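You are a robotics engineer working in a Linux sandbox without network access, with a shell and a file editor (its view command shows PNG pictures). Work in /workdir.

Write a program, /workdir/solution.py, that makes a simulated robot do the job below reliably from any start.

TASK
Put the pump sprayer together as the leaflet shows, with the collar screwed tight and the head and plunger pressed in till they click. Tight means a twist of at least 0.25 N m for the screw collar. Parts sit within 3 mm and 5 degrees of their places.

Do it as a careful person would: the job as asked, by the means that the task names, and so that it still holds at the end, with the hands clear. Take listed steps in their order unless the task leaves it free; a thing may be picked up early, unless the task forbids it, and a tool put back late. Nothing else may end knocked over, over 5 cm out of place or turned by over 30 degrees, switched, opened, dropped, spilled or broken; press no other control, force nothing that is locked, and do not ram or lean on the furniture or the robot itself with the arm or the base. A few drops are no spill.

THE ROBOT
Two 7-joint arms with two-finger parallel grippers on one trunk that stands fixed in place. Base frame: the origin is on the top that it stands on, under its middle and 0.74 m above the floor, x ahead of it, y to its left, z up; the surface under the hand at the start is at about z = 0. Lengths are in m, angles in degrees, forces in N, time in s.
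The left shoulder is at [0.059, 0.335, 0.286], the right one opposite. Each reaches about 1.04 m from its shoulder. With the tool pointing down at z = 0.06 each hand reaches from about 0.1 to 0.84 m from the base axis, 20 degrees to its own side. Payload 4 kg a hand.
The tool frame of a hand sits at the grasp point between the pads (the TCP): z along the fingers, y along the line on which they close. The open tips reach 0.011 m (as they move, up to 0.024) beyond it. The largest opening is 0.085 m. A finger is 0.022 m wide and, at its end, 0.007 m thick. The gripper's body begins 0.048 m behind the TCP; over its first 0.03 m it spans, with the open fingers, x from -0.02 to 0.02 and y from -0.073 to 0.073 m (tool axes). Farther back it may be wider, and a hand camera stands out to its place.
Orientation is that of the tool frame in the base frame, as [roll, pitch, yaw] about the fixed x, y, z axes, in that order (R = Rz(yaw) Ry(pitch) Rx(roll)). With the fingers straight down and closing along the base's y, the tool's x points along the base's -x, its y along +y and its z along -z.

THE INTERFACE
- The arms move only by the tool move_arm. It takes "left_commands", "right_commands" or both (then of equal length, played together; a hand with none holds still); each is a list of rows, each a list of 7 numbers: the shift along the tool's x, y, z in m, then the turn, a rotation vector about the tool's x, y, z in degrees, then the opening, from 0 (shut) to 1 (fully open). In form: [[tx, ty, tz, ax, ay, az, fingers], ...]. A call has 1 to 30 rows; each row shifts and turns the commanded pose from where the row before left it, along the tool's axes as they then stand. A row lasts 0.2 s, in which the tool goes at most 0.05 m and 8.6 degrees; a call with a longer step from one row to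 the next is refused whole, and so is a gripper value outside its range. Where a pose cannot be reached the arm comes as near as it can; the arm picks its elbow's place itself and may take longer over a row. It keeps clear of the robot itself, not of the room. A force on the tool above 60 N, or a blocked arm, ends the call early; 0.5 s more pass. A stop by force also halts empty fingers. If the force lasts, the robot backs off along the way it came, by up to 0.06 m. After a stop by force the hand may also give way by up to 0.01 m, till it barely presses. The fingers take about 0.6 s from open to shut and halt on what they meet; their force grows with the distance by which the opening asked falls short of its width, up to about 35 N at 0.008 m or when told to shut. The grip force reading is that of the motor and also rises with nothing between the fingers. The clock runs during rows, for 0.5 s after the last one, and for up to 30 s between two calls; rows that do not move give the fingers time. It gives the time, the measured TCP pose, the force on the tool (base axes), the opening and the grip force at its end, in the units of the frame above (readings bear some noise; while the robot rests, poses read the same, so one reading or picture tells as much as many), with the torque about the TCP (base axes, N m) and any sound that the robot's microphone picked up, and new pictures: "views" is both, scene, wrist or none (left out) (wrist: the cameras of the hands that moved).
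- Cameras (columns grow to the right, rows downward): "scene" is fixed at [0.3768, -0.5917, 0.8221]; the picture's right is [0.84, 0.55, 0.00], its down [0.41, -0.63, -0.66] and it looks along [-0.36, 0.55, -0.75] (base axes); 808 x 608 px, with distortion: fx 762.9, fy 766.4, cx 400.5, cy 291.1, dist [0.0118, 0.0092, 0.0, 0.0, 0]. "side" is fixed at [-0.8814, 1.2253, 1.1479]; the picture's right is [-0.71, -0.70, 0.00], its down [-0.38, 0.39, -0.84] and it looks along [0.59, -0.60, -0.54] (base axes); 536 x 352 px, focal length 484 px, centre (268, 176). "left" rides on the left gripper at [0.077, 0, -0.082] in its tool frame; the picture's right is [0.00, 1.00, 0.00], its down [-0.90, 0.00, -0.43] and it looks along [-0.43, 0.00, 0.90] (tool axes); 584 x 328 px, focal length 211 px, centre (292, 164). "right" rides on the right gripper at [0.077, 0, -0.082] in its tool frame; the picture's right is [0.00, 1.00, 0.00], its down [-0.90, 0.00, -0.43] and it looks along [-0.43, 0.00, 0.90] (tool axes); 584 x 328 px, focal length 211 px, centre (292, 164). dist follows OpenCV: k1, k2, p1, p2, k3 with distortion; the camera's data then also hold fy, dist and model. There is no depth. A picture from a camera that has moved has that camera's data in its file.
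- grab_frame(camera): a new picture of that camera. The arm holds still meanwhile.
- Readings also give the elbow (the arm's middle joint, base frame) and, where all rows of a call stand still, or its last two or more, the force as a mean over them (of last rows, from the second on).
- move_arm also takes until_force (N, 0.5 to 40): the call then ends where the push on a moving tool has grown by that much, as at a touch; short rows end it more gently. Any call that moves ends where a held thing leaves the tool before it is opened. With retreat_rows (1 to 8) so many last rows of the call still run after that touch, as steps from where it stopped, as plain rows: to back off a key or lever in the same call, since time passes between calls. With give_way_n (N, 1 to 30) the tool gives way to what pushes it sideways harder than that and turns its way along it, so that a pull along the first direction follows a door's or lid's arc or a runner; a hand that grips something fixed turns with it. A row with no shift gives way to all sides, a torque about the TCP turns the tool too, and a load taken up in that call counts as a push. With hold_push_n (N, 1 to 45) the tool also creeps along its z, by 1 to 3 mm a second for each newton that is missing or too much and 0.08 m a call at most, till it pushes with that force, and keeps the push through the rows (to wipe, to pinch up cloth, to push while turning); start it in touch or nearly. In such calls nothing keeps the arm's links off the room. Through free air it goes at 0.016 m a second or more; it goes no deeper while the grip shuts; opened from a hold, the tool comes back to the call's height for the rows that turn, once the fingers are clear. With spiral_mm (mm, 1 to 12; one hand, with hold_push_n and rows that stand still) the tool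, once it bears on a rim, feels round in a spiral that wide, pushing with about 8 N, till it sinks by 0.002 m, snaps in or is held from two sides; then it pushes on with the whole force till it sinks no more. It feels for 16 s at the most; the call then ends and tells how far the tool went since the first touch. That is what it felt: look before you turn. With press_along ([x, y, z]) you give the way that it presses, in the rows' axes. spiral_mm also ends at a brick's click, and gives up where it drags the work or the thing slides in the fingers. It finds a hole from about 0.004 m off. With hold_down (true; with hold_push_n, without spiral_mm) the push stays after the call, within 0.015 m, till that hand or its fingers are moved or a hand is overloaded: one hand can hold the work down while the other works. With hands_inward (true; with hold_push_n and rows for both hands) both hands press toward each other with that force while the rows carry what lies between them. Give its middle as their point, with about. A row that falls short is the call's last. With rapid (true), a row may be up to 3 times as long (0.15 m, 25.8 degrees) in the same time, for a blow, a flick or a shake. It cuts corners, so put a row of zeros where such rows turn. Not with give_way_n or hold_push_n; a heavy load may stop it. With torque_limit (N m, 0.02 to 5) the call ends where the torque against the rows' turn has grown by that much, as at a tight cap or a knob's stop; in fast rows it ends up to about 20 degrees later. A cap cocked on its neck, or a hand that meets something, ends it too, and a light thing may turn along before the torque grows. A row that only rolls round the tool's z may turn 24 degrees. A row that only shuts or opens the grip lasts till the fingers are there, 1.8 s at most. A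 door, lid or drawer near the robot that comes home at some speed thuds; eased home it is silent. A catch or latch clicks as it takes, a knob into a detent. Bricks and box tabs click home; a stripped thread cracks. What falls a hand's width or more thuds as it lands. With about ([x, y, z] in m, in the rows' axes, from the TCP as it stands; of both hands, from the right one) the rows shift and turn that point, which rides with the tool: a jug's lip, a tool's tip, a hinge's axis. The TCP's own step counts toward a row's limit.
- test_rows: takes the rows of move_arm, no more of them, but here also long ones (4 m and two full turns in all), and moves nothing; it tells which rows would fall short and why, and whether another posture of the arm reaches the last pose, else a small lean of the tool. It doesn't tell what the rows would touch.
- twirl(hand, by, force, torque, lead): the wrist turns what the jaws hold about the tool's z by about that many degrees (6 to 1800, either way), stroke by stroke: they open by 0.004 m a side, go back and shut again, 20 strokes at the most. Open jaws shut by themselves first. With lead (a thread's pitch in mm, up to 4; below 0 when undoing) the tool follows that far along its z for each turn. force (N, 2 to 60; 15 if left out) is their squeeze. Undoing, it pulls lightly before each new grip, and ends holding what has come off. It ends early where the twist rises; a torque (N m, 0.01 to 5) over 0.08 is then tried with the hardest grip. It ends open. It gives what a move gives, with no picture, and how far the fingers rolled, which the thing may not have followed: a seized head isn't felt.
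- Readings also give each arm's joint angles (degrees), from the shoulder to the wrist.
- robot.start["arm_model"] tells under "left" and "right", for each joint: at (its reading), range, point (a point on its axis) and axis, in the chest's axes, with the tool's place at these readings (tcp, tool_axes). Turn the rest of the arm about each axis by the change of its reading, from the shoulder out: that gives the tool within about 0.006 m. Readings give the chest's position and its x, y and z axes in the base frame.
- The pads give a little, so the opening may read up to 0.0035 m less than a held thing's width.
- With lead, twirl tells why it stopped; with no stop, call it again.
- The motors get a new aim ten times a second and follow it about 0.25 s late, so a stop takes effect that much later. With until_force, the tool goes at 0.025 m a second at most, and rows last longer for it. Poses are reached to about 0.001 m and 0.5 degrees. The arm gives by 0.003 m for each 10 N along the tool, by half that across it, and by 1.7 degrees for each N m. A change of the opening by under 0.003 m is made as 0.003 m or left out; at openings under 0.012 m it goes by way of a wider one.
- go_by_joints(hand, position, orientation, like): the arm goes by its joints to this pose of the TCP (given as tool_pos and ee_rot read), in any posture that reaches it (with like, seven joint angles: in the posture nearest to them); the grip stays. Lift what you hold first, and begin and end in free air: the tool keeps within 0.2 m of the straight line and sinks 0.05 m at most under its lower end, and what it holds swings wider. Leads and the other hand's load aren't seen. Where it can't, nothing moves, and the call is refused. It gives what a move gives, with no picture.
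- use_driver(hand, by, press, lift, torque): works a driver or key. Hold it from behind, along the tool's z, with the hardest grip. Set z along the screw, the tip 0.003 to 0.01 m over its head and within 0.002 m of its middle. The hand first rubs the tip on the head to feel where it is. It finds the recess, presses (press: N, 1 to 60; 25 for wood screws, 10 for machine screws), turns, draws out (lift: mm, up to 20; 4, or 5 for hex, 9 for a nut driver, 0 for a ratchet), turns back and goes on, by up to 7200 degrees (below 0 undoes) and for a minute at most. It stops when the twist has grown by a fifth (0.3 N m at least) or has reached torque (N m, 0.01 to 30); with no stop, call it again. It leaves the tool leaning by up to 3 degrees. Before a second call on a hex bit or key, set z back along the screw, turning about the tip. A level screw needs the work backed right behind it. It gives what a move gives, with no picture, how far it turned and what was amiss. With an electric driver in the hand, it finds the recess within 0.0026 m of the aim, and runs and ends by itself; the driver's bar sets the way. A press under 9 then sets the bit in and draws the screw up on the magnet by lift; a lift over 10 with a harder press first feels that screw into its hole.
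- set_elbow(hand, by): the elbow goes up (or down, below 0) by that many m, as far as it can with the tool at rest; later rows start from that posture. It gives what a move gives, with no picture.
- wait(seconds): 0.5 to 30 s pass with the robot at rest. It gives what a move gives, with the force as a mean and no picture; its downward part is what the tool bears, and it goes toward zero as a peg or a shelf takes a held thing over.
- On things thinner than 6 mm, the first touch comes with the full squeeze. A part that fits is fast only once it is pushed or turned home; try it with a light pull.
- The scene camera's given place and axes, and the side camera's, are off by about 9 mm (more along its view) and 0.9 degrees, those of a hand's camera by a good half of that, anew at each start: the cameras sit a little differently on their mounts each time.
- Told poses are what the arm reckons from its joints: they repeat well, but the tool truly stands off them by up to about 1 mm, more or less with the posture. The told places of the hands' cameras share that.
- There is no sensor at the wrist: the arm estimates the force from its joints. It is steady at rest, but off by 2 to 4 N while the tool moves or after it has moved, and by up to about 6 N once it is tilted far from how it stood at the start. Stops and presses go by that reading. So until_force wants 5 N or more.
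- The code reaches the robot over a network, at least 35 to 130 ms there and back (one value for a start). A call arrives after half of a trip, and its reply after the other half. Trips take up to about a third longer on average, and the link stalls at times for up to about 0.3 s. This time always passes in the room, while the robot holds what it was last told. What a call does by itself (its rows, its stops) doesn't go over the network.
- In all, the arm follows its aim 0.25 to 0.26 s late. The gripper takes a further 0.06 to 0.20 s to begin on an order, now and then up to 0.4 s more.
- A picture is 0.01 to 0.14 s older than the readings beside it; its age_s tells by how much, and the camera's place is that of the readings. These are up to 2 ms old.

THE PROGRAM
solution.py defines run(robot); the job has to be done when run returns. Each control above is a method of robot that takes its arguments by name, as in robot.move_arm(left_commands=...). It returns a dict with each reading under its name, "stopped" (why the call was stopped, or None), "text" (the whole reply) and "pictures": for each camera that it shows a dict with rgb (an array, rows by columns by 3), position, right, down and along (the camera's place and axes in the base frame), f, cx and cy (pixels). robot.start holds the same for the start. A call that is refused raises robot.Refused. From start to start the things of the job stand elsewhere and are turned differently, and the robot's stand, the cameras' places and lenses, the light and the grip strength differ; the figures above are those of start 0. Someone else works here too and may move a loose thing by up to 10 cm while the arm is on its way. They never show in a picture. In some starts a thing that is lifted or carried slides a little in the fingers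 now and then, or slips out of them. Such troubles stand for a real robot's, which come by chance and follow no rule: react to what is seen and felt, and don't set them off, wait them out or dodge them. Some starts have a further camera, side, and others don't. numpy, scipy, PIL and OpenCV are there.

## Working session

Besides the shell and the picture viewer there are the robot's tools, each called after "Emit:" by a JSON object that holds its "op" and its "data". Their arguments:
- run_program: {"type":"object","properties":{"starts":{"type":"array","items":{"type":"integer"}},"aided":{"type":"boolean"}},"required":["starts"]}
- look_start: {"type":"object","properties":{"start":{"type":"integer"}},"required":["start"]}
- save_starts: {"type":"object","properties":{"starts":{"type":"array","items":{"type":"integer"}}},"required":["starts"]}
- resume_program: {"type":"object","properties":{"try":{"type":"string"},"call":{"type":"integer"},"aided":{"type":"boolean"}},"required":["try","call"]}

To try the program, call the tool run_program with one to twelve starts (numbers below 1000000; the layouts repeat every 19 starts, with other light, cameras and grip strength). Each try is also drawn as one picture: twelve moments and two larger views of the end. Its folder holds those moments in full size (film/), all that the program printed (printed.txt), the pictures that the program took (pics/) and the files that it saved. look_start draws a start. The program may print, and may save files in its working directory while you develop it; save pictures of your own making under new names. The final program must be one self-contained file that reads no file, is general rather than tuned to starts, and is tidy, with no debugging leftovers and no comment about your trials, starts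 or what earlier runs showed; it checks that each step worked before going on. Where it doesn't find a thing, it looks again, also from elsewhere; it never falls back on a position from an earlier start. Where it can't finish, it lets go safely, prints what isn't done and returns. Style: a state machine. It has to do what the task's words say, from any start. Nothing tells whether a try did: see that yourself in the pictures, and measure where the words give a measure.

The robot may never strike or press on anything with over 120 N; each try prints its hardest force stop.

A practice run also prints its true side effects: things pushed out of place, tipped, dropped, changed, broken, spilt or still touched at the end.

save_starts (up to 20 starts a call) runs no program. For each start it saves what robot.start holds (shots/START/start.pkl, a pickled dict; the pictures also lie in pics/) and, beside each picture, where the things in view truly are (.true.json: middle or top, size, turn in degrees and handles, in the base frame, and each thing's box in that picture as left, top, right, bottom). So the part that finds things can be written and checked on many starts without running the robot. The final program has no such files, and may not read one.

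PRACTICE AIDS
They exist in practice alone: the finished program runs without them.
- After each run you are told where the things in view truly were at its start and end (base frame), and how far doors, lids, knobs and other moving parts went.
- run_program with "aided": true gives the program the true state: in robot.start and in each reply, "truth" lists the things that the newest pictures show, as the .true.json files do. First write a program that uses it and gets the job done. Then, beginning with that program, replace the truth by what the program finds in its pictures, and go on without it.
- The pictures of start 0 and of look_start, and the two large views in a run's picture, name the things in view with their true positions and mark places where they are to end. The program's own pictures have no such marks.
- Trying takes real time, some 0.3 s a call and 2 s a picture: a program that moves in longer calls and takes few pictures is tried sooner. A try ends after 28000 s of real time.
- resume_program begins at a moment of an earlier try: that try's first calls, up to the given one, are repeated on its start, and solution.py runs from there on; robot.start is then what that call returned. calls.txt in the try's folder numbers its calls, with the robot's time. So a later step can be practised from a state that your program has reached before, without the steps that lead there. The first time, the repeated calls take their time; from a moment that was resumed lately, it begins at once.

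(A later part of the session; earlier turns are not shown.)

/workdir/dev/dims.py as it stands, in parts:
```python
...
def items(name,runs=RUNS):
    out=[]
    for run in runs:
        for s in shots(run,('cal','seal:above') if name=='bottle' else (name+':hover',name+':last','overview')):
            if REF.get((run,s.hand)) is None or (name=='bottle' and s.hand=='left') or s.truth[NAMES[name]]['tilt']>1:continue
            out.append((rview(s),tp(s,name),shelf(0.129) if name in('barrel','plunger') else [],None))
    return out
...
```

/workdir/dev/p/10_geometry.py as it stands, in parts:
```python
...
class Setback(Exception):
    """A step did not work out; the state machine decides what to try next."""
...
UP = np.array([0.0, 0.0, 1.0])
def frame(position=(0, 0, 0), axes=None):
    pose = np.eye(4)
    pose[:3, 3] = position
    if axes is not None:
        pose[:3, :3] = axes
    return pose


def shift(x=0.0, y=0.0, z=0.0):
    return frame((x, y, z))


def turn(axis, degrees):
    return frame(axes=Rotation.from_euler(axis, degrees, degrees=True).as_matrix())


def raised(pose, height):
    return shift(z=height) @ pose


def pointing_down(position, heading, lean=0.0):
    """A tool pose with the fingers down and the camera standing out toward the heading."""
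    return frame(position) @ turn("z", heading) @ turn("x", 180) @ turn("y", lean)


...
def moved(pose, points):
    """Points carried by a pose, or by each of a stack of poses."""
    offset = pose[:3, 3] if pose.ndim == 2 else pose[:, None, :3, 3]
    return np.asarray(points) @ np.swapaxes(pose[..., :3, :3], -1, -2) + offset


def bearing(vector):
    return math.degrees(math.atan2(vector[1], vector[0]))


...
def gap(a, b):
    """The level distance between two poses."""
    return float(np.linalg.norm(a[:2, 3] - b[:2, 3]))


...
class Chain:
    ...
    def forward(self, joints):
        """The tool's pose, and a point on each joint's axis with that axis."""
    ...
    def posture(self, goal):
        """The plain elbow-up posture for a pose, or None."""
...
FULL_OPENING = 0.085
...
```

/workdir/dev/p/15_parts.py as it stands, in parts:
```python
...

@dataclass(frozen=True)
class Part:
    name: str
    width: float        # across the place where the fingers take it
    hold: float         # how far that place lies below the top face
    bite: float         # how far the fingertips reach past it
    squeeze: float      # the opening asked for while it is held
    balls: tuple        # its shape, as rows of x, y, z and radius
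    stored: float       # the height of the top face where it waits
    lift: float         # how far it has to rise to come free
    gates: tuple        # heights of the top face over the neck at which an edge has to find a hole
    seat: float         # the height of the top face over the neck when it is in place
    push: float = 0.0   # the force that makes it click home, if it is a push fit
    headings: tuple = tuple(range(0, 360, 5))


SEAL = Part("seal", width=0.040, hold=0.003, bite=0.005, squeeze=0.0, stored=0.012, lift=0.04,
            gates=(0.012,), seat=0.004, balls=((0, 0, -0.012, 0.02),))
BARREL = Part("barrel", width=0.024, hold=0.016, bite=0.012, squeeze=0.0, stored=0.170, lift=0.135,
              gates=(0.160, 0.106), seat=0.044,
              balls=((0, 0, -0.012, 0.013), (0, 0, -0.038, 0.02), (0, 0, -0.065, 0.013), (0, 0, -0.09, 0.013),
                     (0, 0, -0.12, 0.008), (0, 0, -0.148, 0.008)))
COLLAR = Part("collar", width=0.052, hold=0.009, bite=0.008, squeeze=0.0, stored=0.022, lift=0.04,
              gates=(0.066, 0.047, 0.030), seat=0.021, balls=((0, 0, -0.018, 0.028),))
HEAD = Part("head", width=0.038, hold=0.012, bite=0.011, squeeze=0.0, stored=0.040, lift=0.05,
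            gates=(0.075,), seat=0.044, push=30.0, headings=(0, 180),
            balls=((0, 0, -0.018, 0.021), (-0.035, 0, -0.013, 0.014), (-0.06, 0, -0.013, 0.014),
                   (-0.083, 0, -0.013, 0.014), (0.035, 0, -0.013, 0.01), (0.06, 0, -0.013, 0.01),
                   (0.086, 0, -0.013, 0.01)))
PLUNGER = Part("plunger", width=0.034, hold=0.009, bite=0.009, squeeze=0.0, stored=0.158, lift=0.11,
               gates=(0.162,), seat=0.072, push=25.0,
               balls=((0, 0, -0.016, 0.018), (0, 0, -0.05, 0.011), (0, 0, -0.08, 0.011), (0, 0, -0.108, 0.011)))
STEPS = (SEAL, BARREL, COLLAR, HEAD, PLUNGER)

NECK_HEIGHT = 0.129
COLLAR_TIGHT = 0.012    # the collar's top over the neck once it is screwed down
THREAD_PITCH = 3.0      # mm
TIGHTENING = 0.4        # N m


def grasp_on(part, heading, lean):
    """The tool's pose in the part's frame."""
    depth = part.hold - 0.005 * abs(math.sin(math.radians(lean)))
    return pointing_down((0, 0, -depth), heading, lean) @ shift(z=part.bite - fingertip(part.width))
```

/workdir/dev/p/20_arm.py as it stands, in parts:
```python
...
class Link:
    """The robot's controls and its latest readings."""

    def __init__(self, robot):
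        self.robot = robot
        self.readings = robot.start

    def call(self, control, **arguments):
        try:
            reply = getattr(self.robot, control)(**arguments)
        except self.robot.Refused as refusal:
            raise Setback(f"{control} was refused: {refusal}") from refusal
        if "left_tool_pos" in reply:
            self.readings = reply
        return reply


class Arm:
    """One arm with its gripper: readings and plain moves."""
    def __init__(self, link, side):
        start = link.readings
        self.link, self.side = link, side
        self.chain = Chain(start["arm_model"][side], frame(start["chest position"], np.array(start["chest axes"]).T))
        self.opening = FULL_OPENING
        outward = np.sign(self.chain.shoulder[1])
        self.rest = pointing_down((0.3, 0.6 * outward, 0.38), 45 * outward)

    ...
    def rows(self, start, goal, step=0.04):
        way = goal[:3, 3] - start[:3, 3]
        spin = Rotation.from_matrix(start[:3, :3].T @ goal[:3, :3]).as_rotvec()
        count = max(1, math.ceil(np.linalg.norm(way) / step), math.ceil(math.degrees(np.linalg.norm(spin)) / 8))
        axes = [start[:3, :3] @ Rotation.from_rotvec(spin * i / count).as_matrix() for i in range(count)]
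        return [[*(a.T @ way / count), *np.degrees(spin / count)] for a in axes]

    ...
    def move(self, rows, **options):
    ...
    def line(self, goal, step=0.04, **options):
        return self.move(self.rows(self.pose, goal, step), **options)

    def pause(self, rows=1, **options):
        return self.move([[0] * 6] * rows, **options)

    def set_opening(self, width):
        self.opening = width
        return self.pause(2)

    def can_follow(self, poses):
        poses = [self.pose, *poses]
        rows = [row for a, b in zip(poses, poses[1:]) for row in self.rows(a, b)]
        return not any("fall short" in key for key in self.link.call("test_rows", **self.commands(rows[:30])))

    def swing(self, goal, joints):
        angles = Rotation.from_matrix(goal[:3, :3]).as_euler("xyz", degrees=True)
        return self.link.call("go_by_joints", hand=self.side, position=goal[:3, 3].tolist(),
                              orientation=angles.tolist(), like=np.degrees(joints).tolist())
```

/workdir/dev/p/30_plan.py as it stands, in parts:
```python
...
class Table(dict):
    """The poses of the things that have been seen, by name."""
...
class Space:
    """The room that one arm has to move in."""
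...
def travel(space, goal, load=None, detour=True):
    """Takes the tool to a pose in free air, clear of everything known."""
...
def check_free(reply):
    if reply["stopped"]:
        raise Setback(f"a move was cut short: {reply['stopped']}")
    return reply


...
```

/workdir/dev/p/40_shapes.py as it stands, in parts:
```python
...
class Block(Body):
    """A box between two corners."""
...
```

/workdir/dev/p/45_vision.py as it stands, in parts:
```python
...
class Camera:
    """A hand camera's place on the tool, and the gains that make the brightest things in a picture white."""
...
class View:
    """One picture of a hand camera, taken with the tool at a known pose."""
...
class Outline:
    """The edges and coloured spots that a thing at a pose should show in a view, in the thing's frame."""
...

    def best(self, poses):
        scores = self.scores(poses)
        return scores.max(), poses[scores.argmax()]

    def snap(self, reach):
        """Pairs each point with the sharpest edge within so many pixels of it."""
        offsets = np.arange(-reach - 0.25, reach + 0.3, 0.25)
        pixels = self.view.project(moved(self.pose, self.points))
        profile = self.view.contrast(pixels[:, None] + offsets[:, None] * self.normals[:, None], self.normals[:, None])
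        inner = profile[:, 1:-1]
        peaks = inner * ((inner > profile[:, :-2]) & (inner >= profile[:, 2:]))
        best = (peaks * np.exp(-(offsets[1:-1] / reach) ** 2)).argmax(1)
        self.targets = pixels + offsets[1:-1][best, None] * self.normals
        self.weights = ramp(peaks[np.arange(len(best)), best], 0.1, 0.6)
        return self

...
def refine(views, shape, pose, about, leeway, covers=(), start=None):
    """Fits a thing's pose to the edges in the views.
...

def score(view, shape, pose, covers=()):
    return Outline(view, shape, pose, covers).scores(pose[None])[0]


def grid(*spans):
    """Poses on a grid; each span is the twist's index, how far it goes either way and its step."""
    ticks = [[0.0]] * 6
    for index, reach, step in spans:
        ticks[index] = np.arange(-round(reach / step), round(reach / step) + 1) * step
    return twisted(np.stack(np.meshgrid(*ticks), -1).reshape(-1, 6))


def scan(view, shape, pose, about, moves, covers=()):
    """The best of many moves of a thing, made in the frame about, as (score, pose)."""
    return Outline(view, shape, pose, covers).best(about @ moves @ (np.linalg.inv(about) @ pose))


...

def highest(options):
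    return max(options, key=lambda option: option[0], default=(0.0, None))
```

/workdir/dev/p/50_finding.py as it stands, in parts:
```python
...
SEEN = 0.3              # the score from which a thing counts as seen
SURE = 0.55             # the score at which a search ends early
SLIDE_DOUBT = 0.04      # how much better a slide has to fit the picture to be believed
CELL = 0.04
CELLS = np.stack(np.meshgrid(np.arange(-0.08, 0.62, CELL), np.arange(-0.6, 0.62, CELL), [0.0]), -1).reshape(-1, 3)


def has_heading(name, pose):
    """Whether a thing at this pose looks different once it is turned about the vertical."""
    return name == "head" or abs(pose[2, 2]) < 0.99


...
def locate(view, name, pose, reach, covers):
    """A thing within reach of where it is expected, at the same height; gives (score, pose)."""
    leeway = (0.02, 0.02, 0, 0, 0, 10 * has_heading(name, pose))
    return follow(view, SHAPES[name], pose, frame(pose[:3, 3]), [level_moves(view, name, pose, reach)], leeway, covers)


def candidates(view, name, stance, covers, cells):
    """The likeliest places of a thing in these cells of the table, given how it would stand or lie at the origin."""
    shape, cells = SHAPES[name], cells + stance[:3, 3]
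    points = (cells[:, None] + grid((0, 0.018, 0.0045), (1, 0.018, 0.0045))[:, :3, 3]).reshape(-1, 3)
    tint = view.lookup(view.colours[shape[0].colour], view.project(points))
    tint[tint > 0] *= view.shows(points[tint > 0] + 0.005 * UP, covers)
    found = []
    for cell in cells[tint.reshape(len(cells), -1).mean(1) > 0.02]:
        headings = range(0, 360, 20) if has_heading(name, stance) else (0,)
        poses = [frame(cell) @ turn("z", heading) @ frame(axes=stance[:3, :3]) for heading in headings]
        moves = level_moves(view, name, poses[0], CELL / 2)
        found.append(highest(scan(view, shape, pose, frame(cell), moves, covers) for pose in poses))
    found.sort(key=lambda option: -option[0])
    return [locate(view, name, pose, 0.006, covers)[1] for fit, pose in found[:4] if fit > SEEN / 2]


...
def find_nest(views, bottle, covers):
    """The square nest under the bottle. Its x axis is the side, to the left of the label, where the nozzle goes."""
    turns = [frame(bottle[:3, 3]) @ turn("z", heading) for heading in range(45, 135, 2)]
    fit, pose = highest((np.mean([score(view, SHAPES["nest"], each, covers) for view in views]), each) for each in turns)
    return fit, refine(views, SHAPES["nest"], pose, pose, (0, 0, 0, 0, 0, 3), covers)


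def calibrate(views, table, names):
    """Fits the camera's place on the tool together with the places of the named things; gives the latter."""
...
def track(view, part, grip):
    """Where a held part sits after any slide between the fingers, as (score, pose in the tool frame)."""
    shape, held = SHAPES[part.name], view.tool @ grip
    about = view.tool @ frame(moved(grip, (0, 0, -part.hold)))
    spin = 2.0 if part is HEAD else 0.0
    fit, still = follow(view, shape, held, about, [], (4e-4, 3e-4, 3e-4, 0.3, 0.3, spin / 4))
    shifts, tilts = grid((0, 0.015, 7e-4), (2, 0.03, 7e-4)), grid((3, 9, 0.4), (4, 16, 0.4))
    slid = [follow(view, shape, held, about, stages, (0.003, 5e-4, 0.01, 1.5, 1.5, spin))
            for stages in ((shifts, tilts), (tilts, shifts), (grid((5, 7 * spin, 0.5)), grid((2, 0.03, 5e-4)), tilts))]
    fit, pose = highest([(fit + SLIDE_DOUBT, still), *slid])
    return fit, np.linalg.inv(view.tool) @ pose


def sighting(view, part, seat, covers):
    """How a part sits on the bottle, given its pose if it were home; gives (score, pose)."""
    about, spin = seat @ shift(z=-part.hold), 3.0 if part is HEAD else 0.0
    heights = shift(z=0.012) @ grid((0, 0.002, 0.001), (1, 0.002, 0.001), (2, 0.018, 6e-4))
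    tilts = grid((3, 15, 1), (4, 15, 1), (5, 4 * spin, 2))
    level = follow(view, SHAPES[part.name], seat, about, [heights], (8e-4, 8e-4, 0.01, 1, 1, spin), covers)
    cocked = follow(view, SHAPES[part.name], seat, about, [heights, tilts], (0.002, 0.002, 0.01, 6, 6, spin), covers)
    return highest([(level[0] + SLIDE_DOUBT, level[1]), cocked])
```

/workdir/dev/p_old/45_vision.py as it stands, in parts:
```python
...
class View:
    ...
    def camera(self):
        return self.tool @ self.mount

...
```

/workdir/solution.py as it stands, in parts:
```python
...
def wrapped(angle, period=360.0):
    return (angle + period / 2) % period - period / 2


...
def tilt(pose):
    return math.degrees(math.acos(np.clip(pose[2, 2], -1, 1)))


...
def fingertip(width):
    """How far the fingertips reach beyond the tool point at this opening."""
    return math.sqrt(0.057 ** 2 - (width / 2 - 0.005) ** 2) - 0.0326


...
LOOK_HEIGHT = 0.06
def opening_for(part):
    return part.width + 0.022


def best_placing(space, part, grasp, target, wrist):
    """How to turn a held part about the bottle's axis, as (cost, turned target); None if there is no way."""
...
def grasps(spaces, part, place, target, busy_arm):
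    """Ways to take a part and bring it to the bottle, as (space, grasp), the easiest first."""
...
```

```bash
cd /workdir; python - <<'E'
p='dev/p/45_vision.py';s=open(p).read()
a=s.index('def score(');b=s.index('def grid(')
s=s[:a]+'''def score(views, shape, pose, covers=()):
    return scan(views, shape, pose, frame(), frame()[None], covers)[0]


'''+s[b:]
a=s.index('def scan(');b=s.index('def highest(')
s=s[:a]+'''def scan(views, shape, pose, about, moves, covers=()):
    """The best of many moves of a thing, made in the frame about, as (score, pose)."""
    poses = about @ moves @ (np.linalg.inv(about) @ pose)
    scores = np.mean([Outline(view, shape, pose, covers).scores(poses) for view in views], axis=0)
    return scores.max(), poses[scores.argmax()]


def follow(views, shape, pose, about, stages, leeway, covers=()):
    """Scans the stages' moves one after another and then fits the edges; gives (score, pose)."""
    start = pose
    for moves in stages:
        start = scan(views, shape, start, about, moves, covers)[1]
    pose = refine(views, shape, pose, about, leeway, covers, start)
    return score(views, shape, pose, covers), pose


'''+s[b:]
a=s.index('    def best(self, poses)');b=s.index('    def snap(')
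s=s[:a]+s[b:]
open(p,'w').write(s)

p='dev/p/50_finding.py';s=open(p).read()
s=s.replace("return follow(view, SHAPES[name]","return follow([view], SHAPES[name]").replace("scan(view, shape, pose, frame(cell)","scan([view], shape, pose, frame(cell)")
s=s.replace("""highest((np.mean([score(view, SHAPES["nest"], each, covers) for view in views]), each) for each in turns)""","""highest((score(views, SHAPES["nest"], each, covers), each) for each in turns)""")
s=s.replace("follow(view, shape, held","follow([view], shape, held")
s=s[:s.index('def sighting(')]+'''def sighting(views, part, seat, covers):
    """How a part sits on the bottle, given its pose if it were home; gives (score, pose)."""
    shape, spin = SHAPES[part.name], 3.0 * (part is HEAD)
    rise = (part.gates[0] - part.seat) / 2
    heights = shift(z=rise) @ grid((0, 0.003, 0.001), (1, 0.003, 0.001), (2, rise + 0.008, 7e-4), (5, 2 * spin, 2))
    pose = scan(views, shape, seat, seat, heights, covers)[1]
    tilts, shifts = grid((3, 20, 2), (4, 20, 2), (2, 0.004, 0.001)), grid(*[(axis, 0.004, 7e-4) for axis in range(3)])
    fit, level = follow(views, shape, pose, pose, [], (0.003, 0.003, 0.003, 1, 1, spin), covers)
    cocked = follow(views, shape, pose, pose, [tilts, shifts], (0.003, 0.003, 0.003, 8, 8, spin), covers)
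    return highest([(fit + DOUBT, level), cocked])
'''
s=s.replace("SLIDE_DOUBT = 0.04      # how much better a slide has to fit the picture to be believed","DOUBT = 0.04            # how much better a slide or a tilt has to fit the picture to be believed").replace("SLIDE_DOUBT","DOUBT")
open(p,'w').write(s)

p='dev/p/20_arm.py';s=open(p).read()
s=s.replace('''    """The robot's controls and its latest readings."""''','''    """The robot's controls, its latest readings and the sounds that it has heard."""''')
s=s.replace('''        self.readings = robot.start

''','''        self.readings = robot.start
        self.sounds = []

''')
s=s.replace('''            self.readings = reply
''','''            self.readings = reply
        if reply.get("heard"):
            self.sounds.append(str(reply["heard"]))
''')
s=s.replace('''        self.opening = FULL_OPENING
''','''        self.opening = FULL_OPENING
        self.camera = None
''')
a=s.index('    def can_follow');b=s.index('    def swing')
s=s[:a]+'''    def rise(self, height):
        return self.line(raised(self.pose, height), step=0.02)

    def roll(self, degrees):
        count = math.ceil(abs(degrees) / 20)
        return self.move([[0, 0, 0, 0, 0, degrees / count]] * count)

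    def press(self, force, rows, **options):
        return self.pause(rows, hold_push_n=force, press_along=(-self.pose[2, :3]).tolist(), **options)

    def look(self):
        picture = self.pause(views="wrist")["pictures"][self.side]
        self.camera = self.camera or Camera(picture, self.pose)
        return View(picture, self.camera, self.pose, self.width)

'''+s[b:]
a=s.index('    def swing')
s=s[:a]+'''    def swing(self, goal, joints):
        """Turns the joints evenly to a posture, or has the tool trace that path if the robot will not."""
        angles = Rotation.from_matrix(goal[:3, :3]).as_euler("xyz", degrees=True)
        try:
            return self.link.call("go_by_joints", hand=self.side, position=goal[:3, 3].tolist(),
                                  orientation=angles.tolist(), like=np.degrees(joints).tolist())
        except Setback:
            path = [self.pose, *(self.chain.forward(each)[0] for each in np.linspace(self.joints, joints, 9)[1:-1]), goal]
            return self.move([row for start, end in zip(path, path[1:]) for row in self.rows(start, end, 0.03)])
'''
open(p,'w').write(s)

p='dev/p/15_parts.py';s=open(p).read()
s=s.replace('''    name: str
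''','''    name: str
    host: str           # the thing on whose axis it goes
''')
for n,h in (('seal','bottle'),('barrel','seal'),('collar','barrel'),('head','barrel'),('plunger','head')):
    s=s.replace(f'Part("{n}", ',f'Part("{n}", "{h}", ')
s=s.replace("    squeeze: float      # the opening asked for while it is held\n","").replace(" squeeze=0.0,","")
open(p,'w').write(s)
E
cat > dev/p/60_machine.py <<'E'


# ---------------------------------------------------------------- the state machine

LOOKOUTS = tuple(pointing_down((x, y, 0.36), heading) for x, y, heading in (
    (0.22, 0.0, 0), (0.2, 0.0, 150), (0.25, 0.17, 60), (0.25, -0.17, -60), (0.36, 0.0, -100), (0.36, 0.0, 100)))
SETBACKS_PER_STEP = 10
SEATED = 0.0025         # how far a part may stand above its seat
LEVEL = 4.0             # how far it may be tilted or turned there


def fallen_stances(part):
    """The ways in which a part can rest on the bare table."""
    return [shift(z=height) @ turn("y", tipped) for height, tipped in part.rests]


class Assembly:
    """Each state is a method that does its work, checks it and returns the next state."""

    def __init__(self, robot):
        self.link = Link(robot)
        self.arms = [Arm(self.link, side) for side in ("left", "right")]
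        self.arm = None
        self.table = Table()
        self.todo = list(STEPS)
        self.surveyed = False
        self.close_views = []           # of the bottle, by the arm at work, since it was last touched
        self.grasp = self.grip = None   # the tool in the part's frame as planned; the held part in the tool's frame
        self.origin = self.target = None
        self.setbacks = self.presses = 0
        self.fastened = False

    def run(self):
        state = self.survey
        while state:
            try:
                state = state()
            except Setback as setback:
                print(f"{self.part.name}, {state.__name__}: {setback}")
                self.setbacks += 1
                if state in (self.give_up, self.finish):
                    break
                state = self.recover if self.setbacks <= SETBACKS_PER_STEP else self.give_up
        if self.todo:
            print("Not done: " + ", ".join(part.name for part in self.todo))
        else:
            print("The sprayer is assembled.")

    # ------------------------------------------------------------ helpers

    @property
    def part(self):
        return self.todo[0] if self.todo else STEPS[-1]

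    @property
    def holding(self):
        return self.grip is not None and self.arm.width > 0.3 * self.part.width

    @property
    def load(self):
        balls = np.array(self.part.balls)
        return np.c_[moved(self.grip, balls[:, :3]), balls[:, 3]]

    def space(self, arm, without=None):
        other = self.arms[1 - self.arms.index(arm)]
        joints = other.chain.posture(other.rest) if other is self.arm else other.joints
        return Space(arm, other, joints, self.table, without)

    def use(self, arm):
        """Parks the other arm out of the way."""
        if arm is not self.arm:
            self.arm, other = None, self.arms[1 - self.arms.index(arm)]
            try:
                travel(self.space(other), other.rest)
            except Setback:
                self.arm = other
                raise
            self.arm, self.close_views = arm, []

    def look_for(self, name, finder, views, least=0):
        """Puts a thing on the map, looking from one place after another until the finder recognises it."""
        self.table.pop(name, None)
        lookouts = [pose for pose in LOOKOUTS if self.arm.chain.posture(pose) is not None]
        while True:
            if len(views) > least:
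                fit, pose = finder(views)
                if fit > SEEN:
                    self.table[name] = pose
                    return
            if not lookouts:
                raise Setback(f"the {name} is nowhere to be seen")
            self.arm.set_opening(FULL_OPENING)
            travel(self.space(self.arm), lookouts.pop(0))
            views.insert(0, self.arm.look())

    def circle_bottle(self, height, spins):
        """Views of the bottle from straight above it, with the hand turned to each of these angles."""
        arm, axis = self.arm, self.table["bottle"][:3, 3]
        spins = sorted(spins, reverse=bool(arm.joints[6] < 0))
        arm.set_opening(FULL_OPENING)
        travel(self.space(arm), pointing_down((*axis[:2], height), bearing(axis - arm.chain.shoulder) + spins[0]))
        views = [arm.look()]
        for last, spin in zip(spins, spins[1:]):
            check_free(arm.roll(last - spin))
            views.append(arm.look())
        return views

    def seat(self, part):
        """Where a part belongs."""
        tight = part is COLLAR and (self.fastened or part not in self.todo)
        return frame(self.table["bottle"][:3, 3] + (COLLAR_TIGHT if tight else part.seat) * UP, self.table["nest"][:3, :3])

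    def measure(self, name):
        """Measures the bottle, or a part that is on it, from close by."""
        if not self.close_views:
            top = max(self.table[each.name][2, 3] for each in STEPS if gap(self.table[each.name], self.table["bottle"]) < 0.03)
            self.close_views = self.circle_bottle(top + 0.045, (-90, 90))

    # ------------------------------------------------------------ states
E
```

```text
(no output)
```

```bash
cd /workdir; python - <<'E'
p='dev/p/15_parts.py';s=open(p).read()
a=s.index('@dataclass');b=s.index('STEPS = ')
s=s[:a]+'''@dataclass(frozen=True)
class Part:
    name: str
    host: str           # the thing on whose axis it goes
    width: float        # across the place where the fingers take it
    hold: float         # how far that place lies below the top face
    bite: float         # how far the fingertips reach past it
    stored: float       # the height of the top face where it waits
    lift: float         # how far it has to rise to come free
    gates: tuple        # heights of the top face over the neck at which an edge has to find a hole
    seat: float         # the height of the top face over the neck when it is in place
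    push: float         # the force that takes it home
    balls: tuple        # its shape, as rows of x, y, z and radius
    rests: tuple        # the ways to rest on the bare table: the top face's height and its turns about x and y
    clicks: bool = False
    headings: tuple = tuple(range(0, 360, 5))


SEAL = Part("seal", "bottle", width=0.040, hold=0.003, bite=0.005, stored=0.012, lift=0.04,
            gates=(0.012,), seat=0.004, push=8.0,
            balls=((0, 0, -0.012, 0.02),),
            rests=((0.012, 0, 0),))
BARREL = Part("barrel", "seal", width=0.024, hold=0.016, bite=0.012, stored=0.170, lift=0.135,
              gates=(0.160, 0.106), seat=0.044, push=10.0,
              balls=((0, 0, -0.012, 0.013), (0, 0, -0.038, 0.02), (0, 0, -0.065, 0.013), (0, 0, -0.09, 0.013),
                     (0, 0, -0.12, 0.008), (0, 0, -0.148, 0.008), (0, 0, -0.16, 0.008)),
              rests=((0.024, 0, 83.4),))
COLLAR = Part("collar", "barrel", width=0.052, hold=0.009, bite=0.008, stored=0.022, lift=0.04,
              gates=(0.066, 0.047, 0.030), seat=0.021, push=8.0,
              balls=((0, 0, -0.018, 0.028),),
              rests=((0.022, 0, 0),))
HEAD = Part("head", "barrel", width=0.038, hold=0.012, bite=0.011, stored=0.040, lift=0.05,
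            gates=(0.075,), seat=0.044, push=30.0, clicks=True, headings=(0, 180),
            balls=((0, 0, -0.018, 0.021), (-0.035, 0, -0.013, 0.014), (-0.06, 0, -0.013, 0.014),
                   (-0.083, 0, -0.013, 0.014), (0.035, 0, -0.013, 0.01), (0.06, 0, -0.013, 0.01),
                   (0.086, 0, -0.013, 0.01)),
            rests=((0.031, 0, 0),))
PLUNGER = Part("plunger", "head", width=0.034, hold=0.009, bite=0.009, stored=0.158, lift=0.11,
               gates=(0.162,), seat=0.072, push=25.0, clicks=True,
               balls=((0, 0, -0.016, 0.018), (0, 0, -0.05, 0.011), (0, 0, -0.08, 0.011), (0, 0, -0.108, 0.011)),
               rests=((0.018, 0, 84.9),))
'''+s[b:]
open(p,'w').write(s)
E
cat > dev/p/60_machine.py <<'E'


# ---------------------------------------------------------------- the state machine

LOOKOUTS = tuple(pointing_down((x, y, 0.36), heading) for x, y, heading in (
    (0.22, 0.0, 0), (0.2, 0.0, 150), (0.25, 0.17, 60), (0.25, -0.17, -60), (0.36, 0.0, -100), (0.36, 0.0, 100)))
RACK_TOP = [(Block("wood", (-1, -1, 0), (1, 1, 0.129)), frame())]
STATES_PER_STEP = 70
SEATED = 0.0025         # how far a part may stand above its seat
LEVEL = 4.0             # how far it may be tilted there


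class Assembly:
    """Each state is a method that does its work, checks it and returns the next state."""

    def __init__(self, robot):
        self.link = Link(robot)
        self.arms = [Arm(self.link, side) for side in ("left", "right")]
        self.arm = self.arms[1]
        self.table = Table()
        self.stores = {}                # where the parts waited at first
        self.close_views = []           # of the bottle by the arm at work, since it was last touched
        self.todo = list(STEPS)
        self.begin_step()

    def begin_step(self):
        self.states_left = STATES_PER_STEP
        self.grasp = None               # the tool in the part's frame, as planned
        self.failed_grasps = []
        self.taken = self.grip = None   # the held part in the tool's frame: as it was taken, and as last seen
        self.target = None              # the part's pose with its top face at the height of the neck
        self.presses = 0
        self.screwed = False
        self.link.sounds.clear()

    def run(self):
        state = self.survey
        while state:
            self.states_left -= 1
            try:
                state = state()
            except Setback as setback:
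                print(f"{state.__name__} ({self.part.name}): {setback}")
                state = None if state in (self.give_up, self.finish) else self.recover
            if self.states_left == 0 and state not in (None, self.finish):
                state = self.give_up
        print("Not done: " + ", ".join(part.name for part in self.todo) if self.todo else "The sprayer is assembled.")

    # ------------------------------------------------------------ what the states share

    @property
    def part(self):
        return (self.todo or STEPS[-1:])[0]

    @property
    def holding(self):
        return self.grip is not None and self.arm.width > 0.3 * self.part.width

    @property
    def clicked(self):
        return any(word in sound for sound in self.link.sounds for word in ("snap", "click"))

    def other(self, arm):
        return self.arms[1 - self.arms.index(arm)]

    def space(self, arm=None, without=None):
        """An arm's room; for the idle arm, as it will be once the arm at work is parked."""
        arm = arm or self.arm
        other = self.other(arm)
        return Space(arm, other, other.chain.posture(other.rest) if other is self.arm else other.joints, self.table, without)

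    def use(self, arm):
        if arm is not self.arm:
            travel(self.space(), self.arm.rest)
            self.arm, self.close_views = arm, []

    def look_for(self, name, finder, views, fewest=1):
        """Puts a thing on the map, looking from one place after another until the finder recognises it."""
        lookouts = [pose for pose in LOOKOUTS if self.arm.chain.posture(pose) is not None]
        while True:
            fit, pose = finder(views) if len(views) >= fewest else (0.0, None)
            if fit > SEEN:
                self.table[name] = pose
                return
            if not lookouts:
                raise Setback(f"the {name} is nowhere to be seen")
            self.arm.set_opening(FULL_OPENING)
            travel(self.space(), lookouts.pop(0))
            views.insert(0, self.arm.look())

    def circle_bottle(self, height, spins):
        """Views from straight above the bottle, with the hand turned to each of these angles."""
        arm, axis = self.arm, self.table["bottle"][:3, 3]
        spins = sorted(spins, reverse=bool(arm.joints[6] < 0))
        arm.set_opening(FULL_OPENING)
        travel(self.space(), pointing_down((*axis[:2], height), bearing(axis - arm.chain.shoulder) + spins[0]))
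        views = [arm.look()]
        for last, spin in zip(spins, spins[1:]):
            check_free(arm.roll(last - spin))
            views.append(arm.look())
        return views

    def sweep(self):
        return [view for height in (0.32, 0.2) for view in self.circle_bottle(height, (-120, 0, 120))]

    def close_up(self):
        if not self.close_views:
            top = max(pose[2, 3] for pose in self.table.values() if gap(pose, self.table["bottle"]) < 0.03)
            self.close_views = self.circle_bottle(top + 0.045, (-90, 90))
        return self.close_views

    def on_axis(self, name, height):
        """The upright pose on a thing's axis, so high over the neck, turned as the head has to be."""
        return frame((*self.table[name][:2, 3], NECK_HEIGHT + height), self.table["nest"][:3, :3])

    def seat(self):
        return self.on_axis("bottle", COLLAR_TIGHT if self.screwed else self.part.seat)

    def measure_host(self):
        """Measures the axis that the part goes on, as the arm at work reckons it."""
        name = self.part.host
        pose = self.table[name]
        fit, pose = follow(self.close_up(), SHAPES[name], pose, frame(pose[:3, 3]), [grid((0, 0.004, 5e-4), (1, 0.004, 5e-4))],
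                           (0.003, 0.003, 0.001 * (name != "bottle"), 0, 0, 0), self.table.covers(name))
        if fit < SEEN:
            self.close_views = []
            raise Setback(f"the {name} is not as it was left")
        self.table[name] = pose

    def relocate(self, reach):
        """Looks at the part again and tells how far it is from where it was thought to be."""
        name = self.part.name
        fit, pose = locate(self.arm.look(), name, self.table[name], reach, self.table.covers(name))
        if fit < SEEN:
            raise Setback("it is not where it was last seen")
        shifted, self.table[name] = gap(pose, self.table[name]), pose
        return shifted

    def load(self):
        balls = np.array(self.part.balls)
        return np.c_[moved(self.grip, balls[:, :3]), balls[:, 3]]

    def tool_at(self, height):
        """The tool's pose that has the held part's top face so high over the neck."""
        return raised(self.target, height) @ np.linalg.inv(self.grip)

    def hangs(self, pose):
        """Whether the part, at this pose, has yet to pass its last edge."""
        return pose[2, 3] - NECK_HEIGHT > self.part.gates[-1] - 0.005

    def push_home(self, force):
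        for _ in range(5):
            before = self.arm.pose[2, 3]
            self.arm.press(force, 8)
            if self.clicked or before - self.arm.pose[2, 3] < 0.001:
                break

    def let_go(self):
        self.grip = None
        self.arm.set_opening(opening_for(self.part))
        check_free(self.arm.rise(LOOK_HEIGHT))

    # ------------------------------------------------------------ the states

    def survey(self):
        """Finds everything on the table with one hand's camera, and calibrates that camera."""
        for arm in self.arms:
            check_free(arm.rise(max(0.0, 0.38 - arm.pose[2, 3])))
        self.use(self.other(self.arm))
        table, views = self.table, []
        table.clear()
        self.look_for("bottle", lambda views: search(views[:1], "bottle", [shift(z=NECK_HEIGHT)], []), views)
        views += self.sweep()
        table.update(calibrate(views, table, ["bottle"]))
        self.look_for("leaflet", find_leaflet, views)
        self.look_for("nest", lambda views: find_nest(views, table["bottle"], table.covers("nest")), views)
        for part in (SEAL, COLLAR, HEAD, PLUNGER, BARREL):
            covers = table.covers(part.name) + (RACK_TOP if part in (PLUNGER, BARREL) else [])
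            cells = cells_near(table["plunger"], 0.1) if part is BARREL else CELLS
            self.look_for(part.name, lambda views: search(views, part.name, [shift(z=part.stored)], covers, cells), views)
        plunger, barrel = table["plunger"][:3, 3], table["barrel"][:3, 3]
        table["rack"] = frame(plunger * (1, 1, 0)) @ turn("z", bearing(barrel - plunger))
        table["board"] = raised(table["head"], -HEAD.stored)
        table.update(calibrate(views, table, LANDMARKS))
        return self.calibrate_other_hand

    def calibrate_other_hand(self):
        self.use(self.other(self.arm))
        self.table.update(calibrate(self.sweep(), self.table, LANDMARKS))
        self.stores = {part: self.table[part.name] for part in STEPS}
        return self.approach

    def search(self):
        """Looks for a part that has been moved or has slipped out of the fingers."""
        part, name = self.part, self.part.name
        stances = [shift(z=height) @ turn("x", about_x) @ turn("y", about_y) for height, about_x, about_y in part.rests]
        covers = self.table.covers(name)

        def finder(views):
            stored = np.mean(sorted(locate(view, name, self.stores[part], 0.005, covers)[0] for view in views)[-2:])
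            found = [(stored + DOUBT, self.stores[part]), sighting(views[:2], part, self.seat(), covers)]
            return highest(found if highest(found)[0] > SURE else [*found, search(views, name, stances, covers)])

        self.look_for(name, finder, [], fewest=2)
        self.close_views = []
        return self.check if gap(self.table[name], self.table["bottle"]) < 0.02 else self.approach

    def approach(self):
        """Chooses an arm and a grasp, and hovers over the part for a closer look."""
        part, place = self.part, self.table[self.part.name]
        options = grasps([self.space(arm, part) for arm in self.arms], part, place, self.on_axis("bottle", 0), self.arm)
        space, self.grasp = next(options, (None, None))
        if space is None:
            raise Setback("there is no way to take it")
        self.use(space.arm)
        self.measure_host()
        self.arm.set_opening(opening_for(part))
        travel(self.space(), raised(place @ self.grasp, LOOK_HEIGHT))
        return self.take if self.relocate(0.012) < 0.005 else self.approach

    def take(self):
        """Lowers the open fingers round the part, makes sure that it is still there, grips and lifts it."""
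        part, arm = self.part, self.arm
        goal = self.table[part.name] @ self.grasp
        check_free(arm.line(raised(goal, 0.032), step=0.02))
        check_free(arm.line(goal, step=0.005, until_force=10))
        if self.relocate(0.005) > 0.003:
            raise Setback("it has moved")
        arm.set_opening(0.0)
        self.taken = self.grip = np.linalg.inv(arm.pose) @ self.table[part.name]
        self.grip[1, 3] = 0.0
        self.presses = 0
        if not self.holding:
            raise Setback("the fingers closed on nothing")
        check_free(arm.line(raised(arm.pose, part.lift), step=0.015))
        return self.carry

    def carry(self):
        """Brings the part over the bottle and sees how it sits in the fingers there."""
        part, arm = self.part, self.arm
        space = self.space(without=part)
        placing = best_placing(space, part, np.linalg.inv(self.grip), self.on_axis(part.host, 0), arm.joints[6])
        if placing is None:
            raise Setback("there is no way to place it")
        self.target = placing[1]
        travel(space, self.tool_at(part.gates[0] + 0.025), self.load())
        if not self.holding:
            raise Setback("it has slipped out of the fingers")
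        if part is not SEAL:
            fit, grip = track(arm.look(), part, self.taken)
            self.grip = grip if fit > SEEN else self.taken
        return self.fit

    def fit(self):
        """Lowers the part into its place, feeling for the hole if an edge catches, and pushes it home."""
        part, arm = self.part, self.arm
        self.close_views = []
        check_free(arm.line(self.tool_at(part.gates[0] + 0.012), step=0.007))
        for height in (*(gate + 0.004 for gate in part.gates), part.seat - 0.004):
            if arm.line(self.tool_at(height), step=0.005, until_force=7)["stopped"]:
                break
        if not self.holding:
            raise Setback("it has slipped out of the fingers")
        if part is not SEAL:
            for _ in part.gates:
                if self.hangs(arm.pose @ self.grip):
                    arm.press(part.push, 3, spiral_mm=4)
            if self.hangs(arm.pose @ self.grip):
                raise Setback("it does not find its hole")
            proud = (arm.pose @ self.grip)[2, 3] - self.seat()[2, 3]
            if not self.clicked if part.clicks else proud > SEATED:
                self.push_home(part.push)
        self.table[part.name] = arm.pose @ self.grip
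        self.let_go()
        return self.check

    def check(self):
        """Measures how the part sits on the bottle and decides what it still needs."""
        part, seat = self.part, self.seat()
        fit, pose = sighting(self.close_up(), part, seat, self.table.covers(part.name))
        if fit < SEEN:
            raise Setback("it is not on the bottle")
        self.table[part.name] = pose
        seated = pose[2, 3] - seat[2, 3] < SEATED and tilt(pose) < LEVEL
        if self.screwed and not seated:
            return self.loosen
        if not seated or (part.clicks and not self.clicked and not self.presses):
            stuck = self.presses >= 2 or (part is not SEAL and self.hangs(pose))
            return self.approach if stuck and not self.clicked else self.press
        if part is COLLAR and not self.screwed:
            return self.tighten
        self.todo.pop(0)
        self.begin_step()
        return self.approach if self.todo else self.finish

    def press(self):
        """Presses on the part's top face with both fingertips."""
        part, arm, top = self.part, self.arm, self.table[self.part.name]
        ahead = bearing(top[:3, 3] - arm.chain.shoulder)
        heading = ahead + wrapped(bearing(top[:3, 0] if part is HEAD else top[:3, 2]) + 90 * (part is not HEAD) - ahead, 180)
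        width = part.width - 0.013
        touch = pointing_down(top[:3, 3], heading) @ shift(z=-fingertip(width))
        self.presses += 1
        self.close_views = []
        arm.set_opening(width)
        travel(self.space(), raised(touch, 0.03))
        arm.line(raised(touch, -0.005), step=0.005, until_force=6)
        self.push_home(part.push * (4 / 3 if part.clicks else 1))
        check_free(arm.rise(0.04))
        return self.check

    def twirl_collar(self, degrees, calls):
        """Turns the collar stroke by stroke; tells whether the twist rose to the tightening torque."""
        arm, top = self.arm, self.table["collar"][:3, 3]
        goal = frame(top) @ grasp_on(COLLAR, bearing(top - arm.chain.shoulder), 0)
        self.close_views = []
        arm.set_opening(opening_for(COLLAR))
        travel(self.space(), raised(goal, LOOK_HEIGHT))
        check_free(arm.line(raised(goal, 0.025), step=0.02))
        check_free(arm.line(goal, step=0.005, until_force=10))
        replies = (self.link.call("twirl", hand=arm.side, by=degrees, force=25, torque=TIGHTENING * (1 + (degrees < 0)),
                                  lead=math.copysign(THREAD_PITCH, degrees)) for _ in range(calls))
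        tight = any("rose to the torque" in (reply["stopped"] or "") for reply in replies)
        self.let_go()
        return tight

    def tighten(self):
        self.screwed = self.twirl_collar(1500, 4)
        if not self.screwed:
            self.presses = 2
        return self.check

    def loosen(self):
        """Undoes a collar that went tight before it was down, so that its thread can start afresh."""
        self.twirl_collar(-720, 1)
        self.screwed = False
        return self.check

    def recover(self):
        """Backs off after a setback and takes up the work from what the hand holds."""
        if not self.stores:
            return self.survey
        if self.holding:
            rise = NECK_HEIGHT + self.part.gates[0] + 0.025 - (self.arm.pose @ self.grip)[2, 3]
            if gap(self.arm.pose @ self.grip, self.table["bottle"]) < 0.03:
                check_free(self.arm.rise(rise))
            return self.carry
        self.let_go()
        return self.search

    def give_up(self):
        """Puts a held part back where it was taken from and withdraws."""
        if self.holding:
            goal = self.table[self.part.name] @ np.linalg.inv(self.grip)
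            travel(self.space(without=self.part), raised(goal, self.part.lift), self.load())
            self.arm.line(goal, step=0.005, until_force=7)
        self.let_go()
        return self.finish

    def finish(self):
        travel(self.space(), self.arm.rest)


def run(robot):
    Assembly(robot).run()
E
python - <<'E'
p='/workdir/dev/p/50_finding.py';s=open(p).read()
s=s.replace('''def has_heading(''','''def cells_near(pose, radius):
    return CELLS[np.linalg.norm(CELLS[:, :2] - pose[:2, 3], axis=1) < radius]


def has_heading(''',1)
s=s.replace("CELL = 0.04\n",'LANDMARKS = ("bottle", *(part.name for part in STEPS))\nCELL = 0.04\n')
open(p,'w').write(s)
E
cat > dev/trace.py <<'E'


# ---- development wrapper
import pickle, traceback, time as _time
LOG=[];NOTES=[]
def pack(r):
    r={k:v for k,v in r.items() if k not in('text',)}
    if r.get('pictures'): r['pictures']={k:{**{a:b for a,b in p.items() if a!='rgb'},'png':cv2.imencode('.png',p['rgb'])[1].tobytes()} for k,p in r['pictures'].items()}
    return r
class Spy:
    def __init__(s,robot): s._r=robot;s.start=robot.start;s.Refused=robot.Refused;s.tag=''
    def __getattr__(s,n):
        def f(**kw):
            try:r=getattr(s._r,n)(**kw)
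            except s.Refused as e: LOG.append((s.tag,n,kw,{'refused':str(e)}));raise
            LOG.append((s.tag,n,kw,pack(r)))
            return {k:v for k,v in r.items() if k!='truth'}
        return f
STATES='survey calibrate_other_hand search approach take carry fit check press tighten loosen recover give_up finish set_down turn_over straighten'.split()
def _wrap(name):
    fn=getattr(Assembly,name)
    def g(self):
        spy=self.link.robot;spy.tag=self.part.name+':'+name;part=self.part;t=_time.process_time();err=None
        try: return fn(self)
        except Setback as e: err=str(e);raise
        finally:
            NOTES.append(dict(i=len(LOG),state=name,part=part.name,err=err,table={k:v.copy() for k,v in self.table.items()},grip=None if self.grip is None else self.grip.copy(),taken=None if self.taken is None else self.taken.copy(),arm=self.arm.side,
                mounts={a.side:a.camera.mount.copy() for a in self.arms if a.camera},gains={a.side:a.camera.gains for a in self.arms if a.camera},cpu=_time.process_time()-t,time=self.link.readings.get('time'),scores=SCORES[:]));SCORES.clear()
    g.__name__=name;setattr(Assembly,name,g)
for _n in STATES:
    if hasattr(Assembly,_n):_wrap(_n)
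SCORES=[]
def _rec(name):
    fn=globals()[name]
    def g(*a,**k):
        r=fn(*a,**k);SCORES.append((name,round(float(r[0]),2)));return r
    globals()[name]=g
for _n in('sighting','track','search','find_leaflet','find_nest'):_rec(_n)
def run(robot):
    spy=Spy(robot)
    try: Assembly(spy).run()
    finally:
        pickle.dump((pack(robot.start),LOG),open('log.pkl','wb'));pickle.dump(NOTES,open('notes.pkl','wb'))
E
cat > dev/build.sh <<'E'
#!/bin/sh
cd /workdir; cat dev/p/[1-6]*.py > dev/final.py
if [ "$1" = final ]; then cp dev/final.py solution.py; else cat dev/final.py dev/trace.py $1 > solution.py; fi
python -m pyflakes dev/final.py 2>/dev/null; python -c "exec(open('/workdir/solution.py').read())" && wc -l solution.py
E
chmod +x dev/build.sh; dev/build.sh
```

```text
1431 solution.py
```

Emit:
{"op": "run_program", "data": {"starts": [100,101,102,103], "aided": true}}

```text
start 100: the program ran to its end; ended at 1005 s after 398 calls; force stops 1, the hardest at 74 N; side effects: none; picture: runs/017_start100/film.png
truly, at the start (base frame, m): neck seal middle [0.032, 0.084, 0.006], turned -73.0 degrees; pump barrel middle [0.23, 0.27, 0.092], turned -90.0 degrees; screw collar middle [0.072, -0.177, 0.011], turned -78.0 degrees; sprayer head middle [0.25, -0.248, 0.025], turned -90.0 degrees; pump plunger middle [0.23, 0.21, 0.099], turned -90.0 degrees; sprayer leaflet middle [0.443, 0.076, 0.133], turned -91.0 degrees; sprayer bottle middle [0.21, 0.0, 0.069], turned -90.0 degrees
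truly, at the end (base frame, m): neck seal middle [0.209, -0.01, 0.131], turned -104.0 degrees; pump barrel middle [0.209, -0.008, 0.099], turned -100.0 degrees; screw collar middle [0.072, -0.177, 0.011], turned -78.0 degrees; sprayer head middle [0.25, -0.248, 0.025], turned -90.0 degrees; pump plunger middle [0.23, 0.21, 0.099], turned -90.0 degrees; glass polish tub middle [0.58, 0.52, 0.045], turned -72.0 degrees
approach (collar): a move was cut short: stopped (left hand): the force on the tool passed its limit at 74 N (the readings are from after the stop); the commanded pose is now the measured one
approach (collar): the barrel is not as it was left
approach (collar): the barrel is not as it was left
approach (collar): the barrel is not as it was left
approach (collar): the barrel is not as it was left
approach (collar): the barrel is not as it was left
approach (collar): the barrel is not as it was left
approach (collar): the barrel is not as it was left
approach (collar): the barrel is not as it was left
approach (collar): the barrel is not as it was left
approach (collar): the barrel is not as it was left
approach (collar): the barrel is not as it was left
approach (collar): the barrel is not as it was left
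approach (collar): the barrel is not as it was left
approach (collar): the barrel is not as it was left
approach (collar): the barrel is not as it was left
approach (collar): the barrel is not as it was left
approach (collar): the barrel is not as it was left
approach (collar): the barrel is not as it was left
approach (collar): the barrel is not as it was left
approach (collar): the barrel is not as it was left
approach (collar): the barrel is not as it was left
approach (collar): the barrel is not as it was left
approach (collar): the barrel is not as it was left
Not done: collar, head, plunger

start 101: the program ran to its end; ended at 9190 s after 711 calls; force stops 0; side effects: none; picture: runs/017_start101/film.png
truly, at the start (base frame, m): pump barrel middle [0.23, 0.27, 0.092], turned -90.0 degrees; screw collar middle [0.103, -0.151, 0.011], turned -61.0 degrees; sprayer head middle [0.25, -0.248, 0.025], turned -90.0 degrees; pump plunger middle [0.23, 0.21, 0.099], turned -90.0 degrees; sprayer leaflet middle [0.447, 0.098, 0.133], turned -98.0 degrees; sprayer bottle middle [0.21, 0.0, 0.069], turned -90.0 degrees
truly, at the end (base frame, m): pump barrel middle [0.21, 0.001, 0.095], turned -127.0 degrees; screw collar middle [0.21, 0.001, 0.13], turned -124.0 degrees; sprayer head middle [0.25, -0.248, 0.025], turned -90.0 degrees; pump plunger middle [0.23, 0.21, 0.099], turned -90.0 degrees; glass polish tub middle [0.58, 0.52, 0.045], turned -72.0 degrees
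Not done: collar, head, plunger

start 102: the program ran to its end; ended at 1114 s after 414 calls; force stops 1, the hardest at 66 N; side effects: none; picture: runs/017_start102/film.png
truly, at the start (base frame, m): neck seal middle [0.212, 0.108, 0.006], turned -67.0 degrees; pump barrel middle [0.23, 0.27, 0.092], turned -90.0 degrees; screw collar middle [0.013, -0.108, 0.011], turned -66.0 degrees; sprayer head middle [0.25, -0.248, 0.025], turned -90.0 degrees; pump plunger middle [0.23, 0.21, 0.099], turned -90.0 degrees; sprayer leaflet middle [0.481, 0.056, 0.133], turned -101.0 degrees; sprayer bottle middle [0.21, 0.0, 0.069], turned -90.0 degrees; glass polish tub middle [0.58, 0.52, 0.045], turned -72.0 degrees
truly, at the end (base frame, m): neck seal middle [0.21, 0.0, 0.127], turned -77.0 degrees; pump barrel middle [0.211, 0.0, 0.095], turned -77.0 degrees; screw collar middle [0.21, 0.0, 0.13], turned -52.0 degrees; sprayer head middle [0.211, 0.002, 0.157], turned -91.0 degrees; pump plunger middle [0.211, 0.0, 0.142], turned -120.0 degrees; glass polish tub middle [0.58, 0.52, 0.045], turned -72.0 degrees
approach (collar): a move was cut short: stopped (left hand): the force on the tool passed its limit at 66 N (the readings are from after the stop); the commanded pose is now the measured one
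approach (collar): the barrel is not as it was left
approach (collar): the barrel is not as it was left
approach (collar): the barrel is not as it was left
approach (collar): the barrel is not as it was left
approach (collar): the barrel is not as it was left
approach (collar): the barrel is not as it was left
approach (collar): the barrel is not as it was left
approach (collar): the barrel is not as it was left
approach (collar): the barrel is not as it was left
approach (collar): the barrel is not as it was left
approach (collar): the barrel is not as it was left
approach (collar): the barrel is not as it was left
approach (collar): the barrel is not as it was left
fit (collar): it does not find its hole
approach (plunger): it is not where it was last seen
approach (plunger): it is not where it was last seen
The sprayer is assembled.

start 103: the program ran to its end; ended at 514 s after 196 calls; force stops 0; side effects: none; picture: runs/017_start103/film.png
truly, at the start (base frame, m): neck seal middle [0.081, 0.244, 0.006], turned -93.0 degrees; pump barrel middle [0.23, 0.27, 0.092], turned -90.0 degrees; screw collar middle [0.089, -0.197, 0.011], turned -69.0 degrees; sprayer head middle [0.25, -0.248, 0.025], turned -90.0 degrees; pump plunger middle [0.23, 0.21, 0.099], turned -90.0 degrees; sprayer leaflet middle [0.467, -0.084, 0.133], turned -70.0 degrees; sprayer bottle middle [0.21, 0.0, 0.069], turned -90.0 degrees
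truly, at the end (base frame, m): pump barrel middle [0.211, 0.0, 0.095], turned -99.0 degrees; screw collar middle [0.21, 0.0, 0.13], turned -48.0 degrees; sprayer head middle [0.211, 0.002, 0.157], turned -91.0 degrees; pump plunger middle [0.211, 0.0, 0.142], turned -120.0 degrees; glass polish tub middle [0.58, 0.52, 0.045], turned -72.0 degrees
The sprayer is assembled.
```

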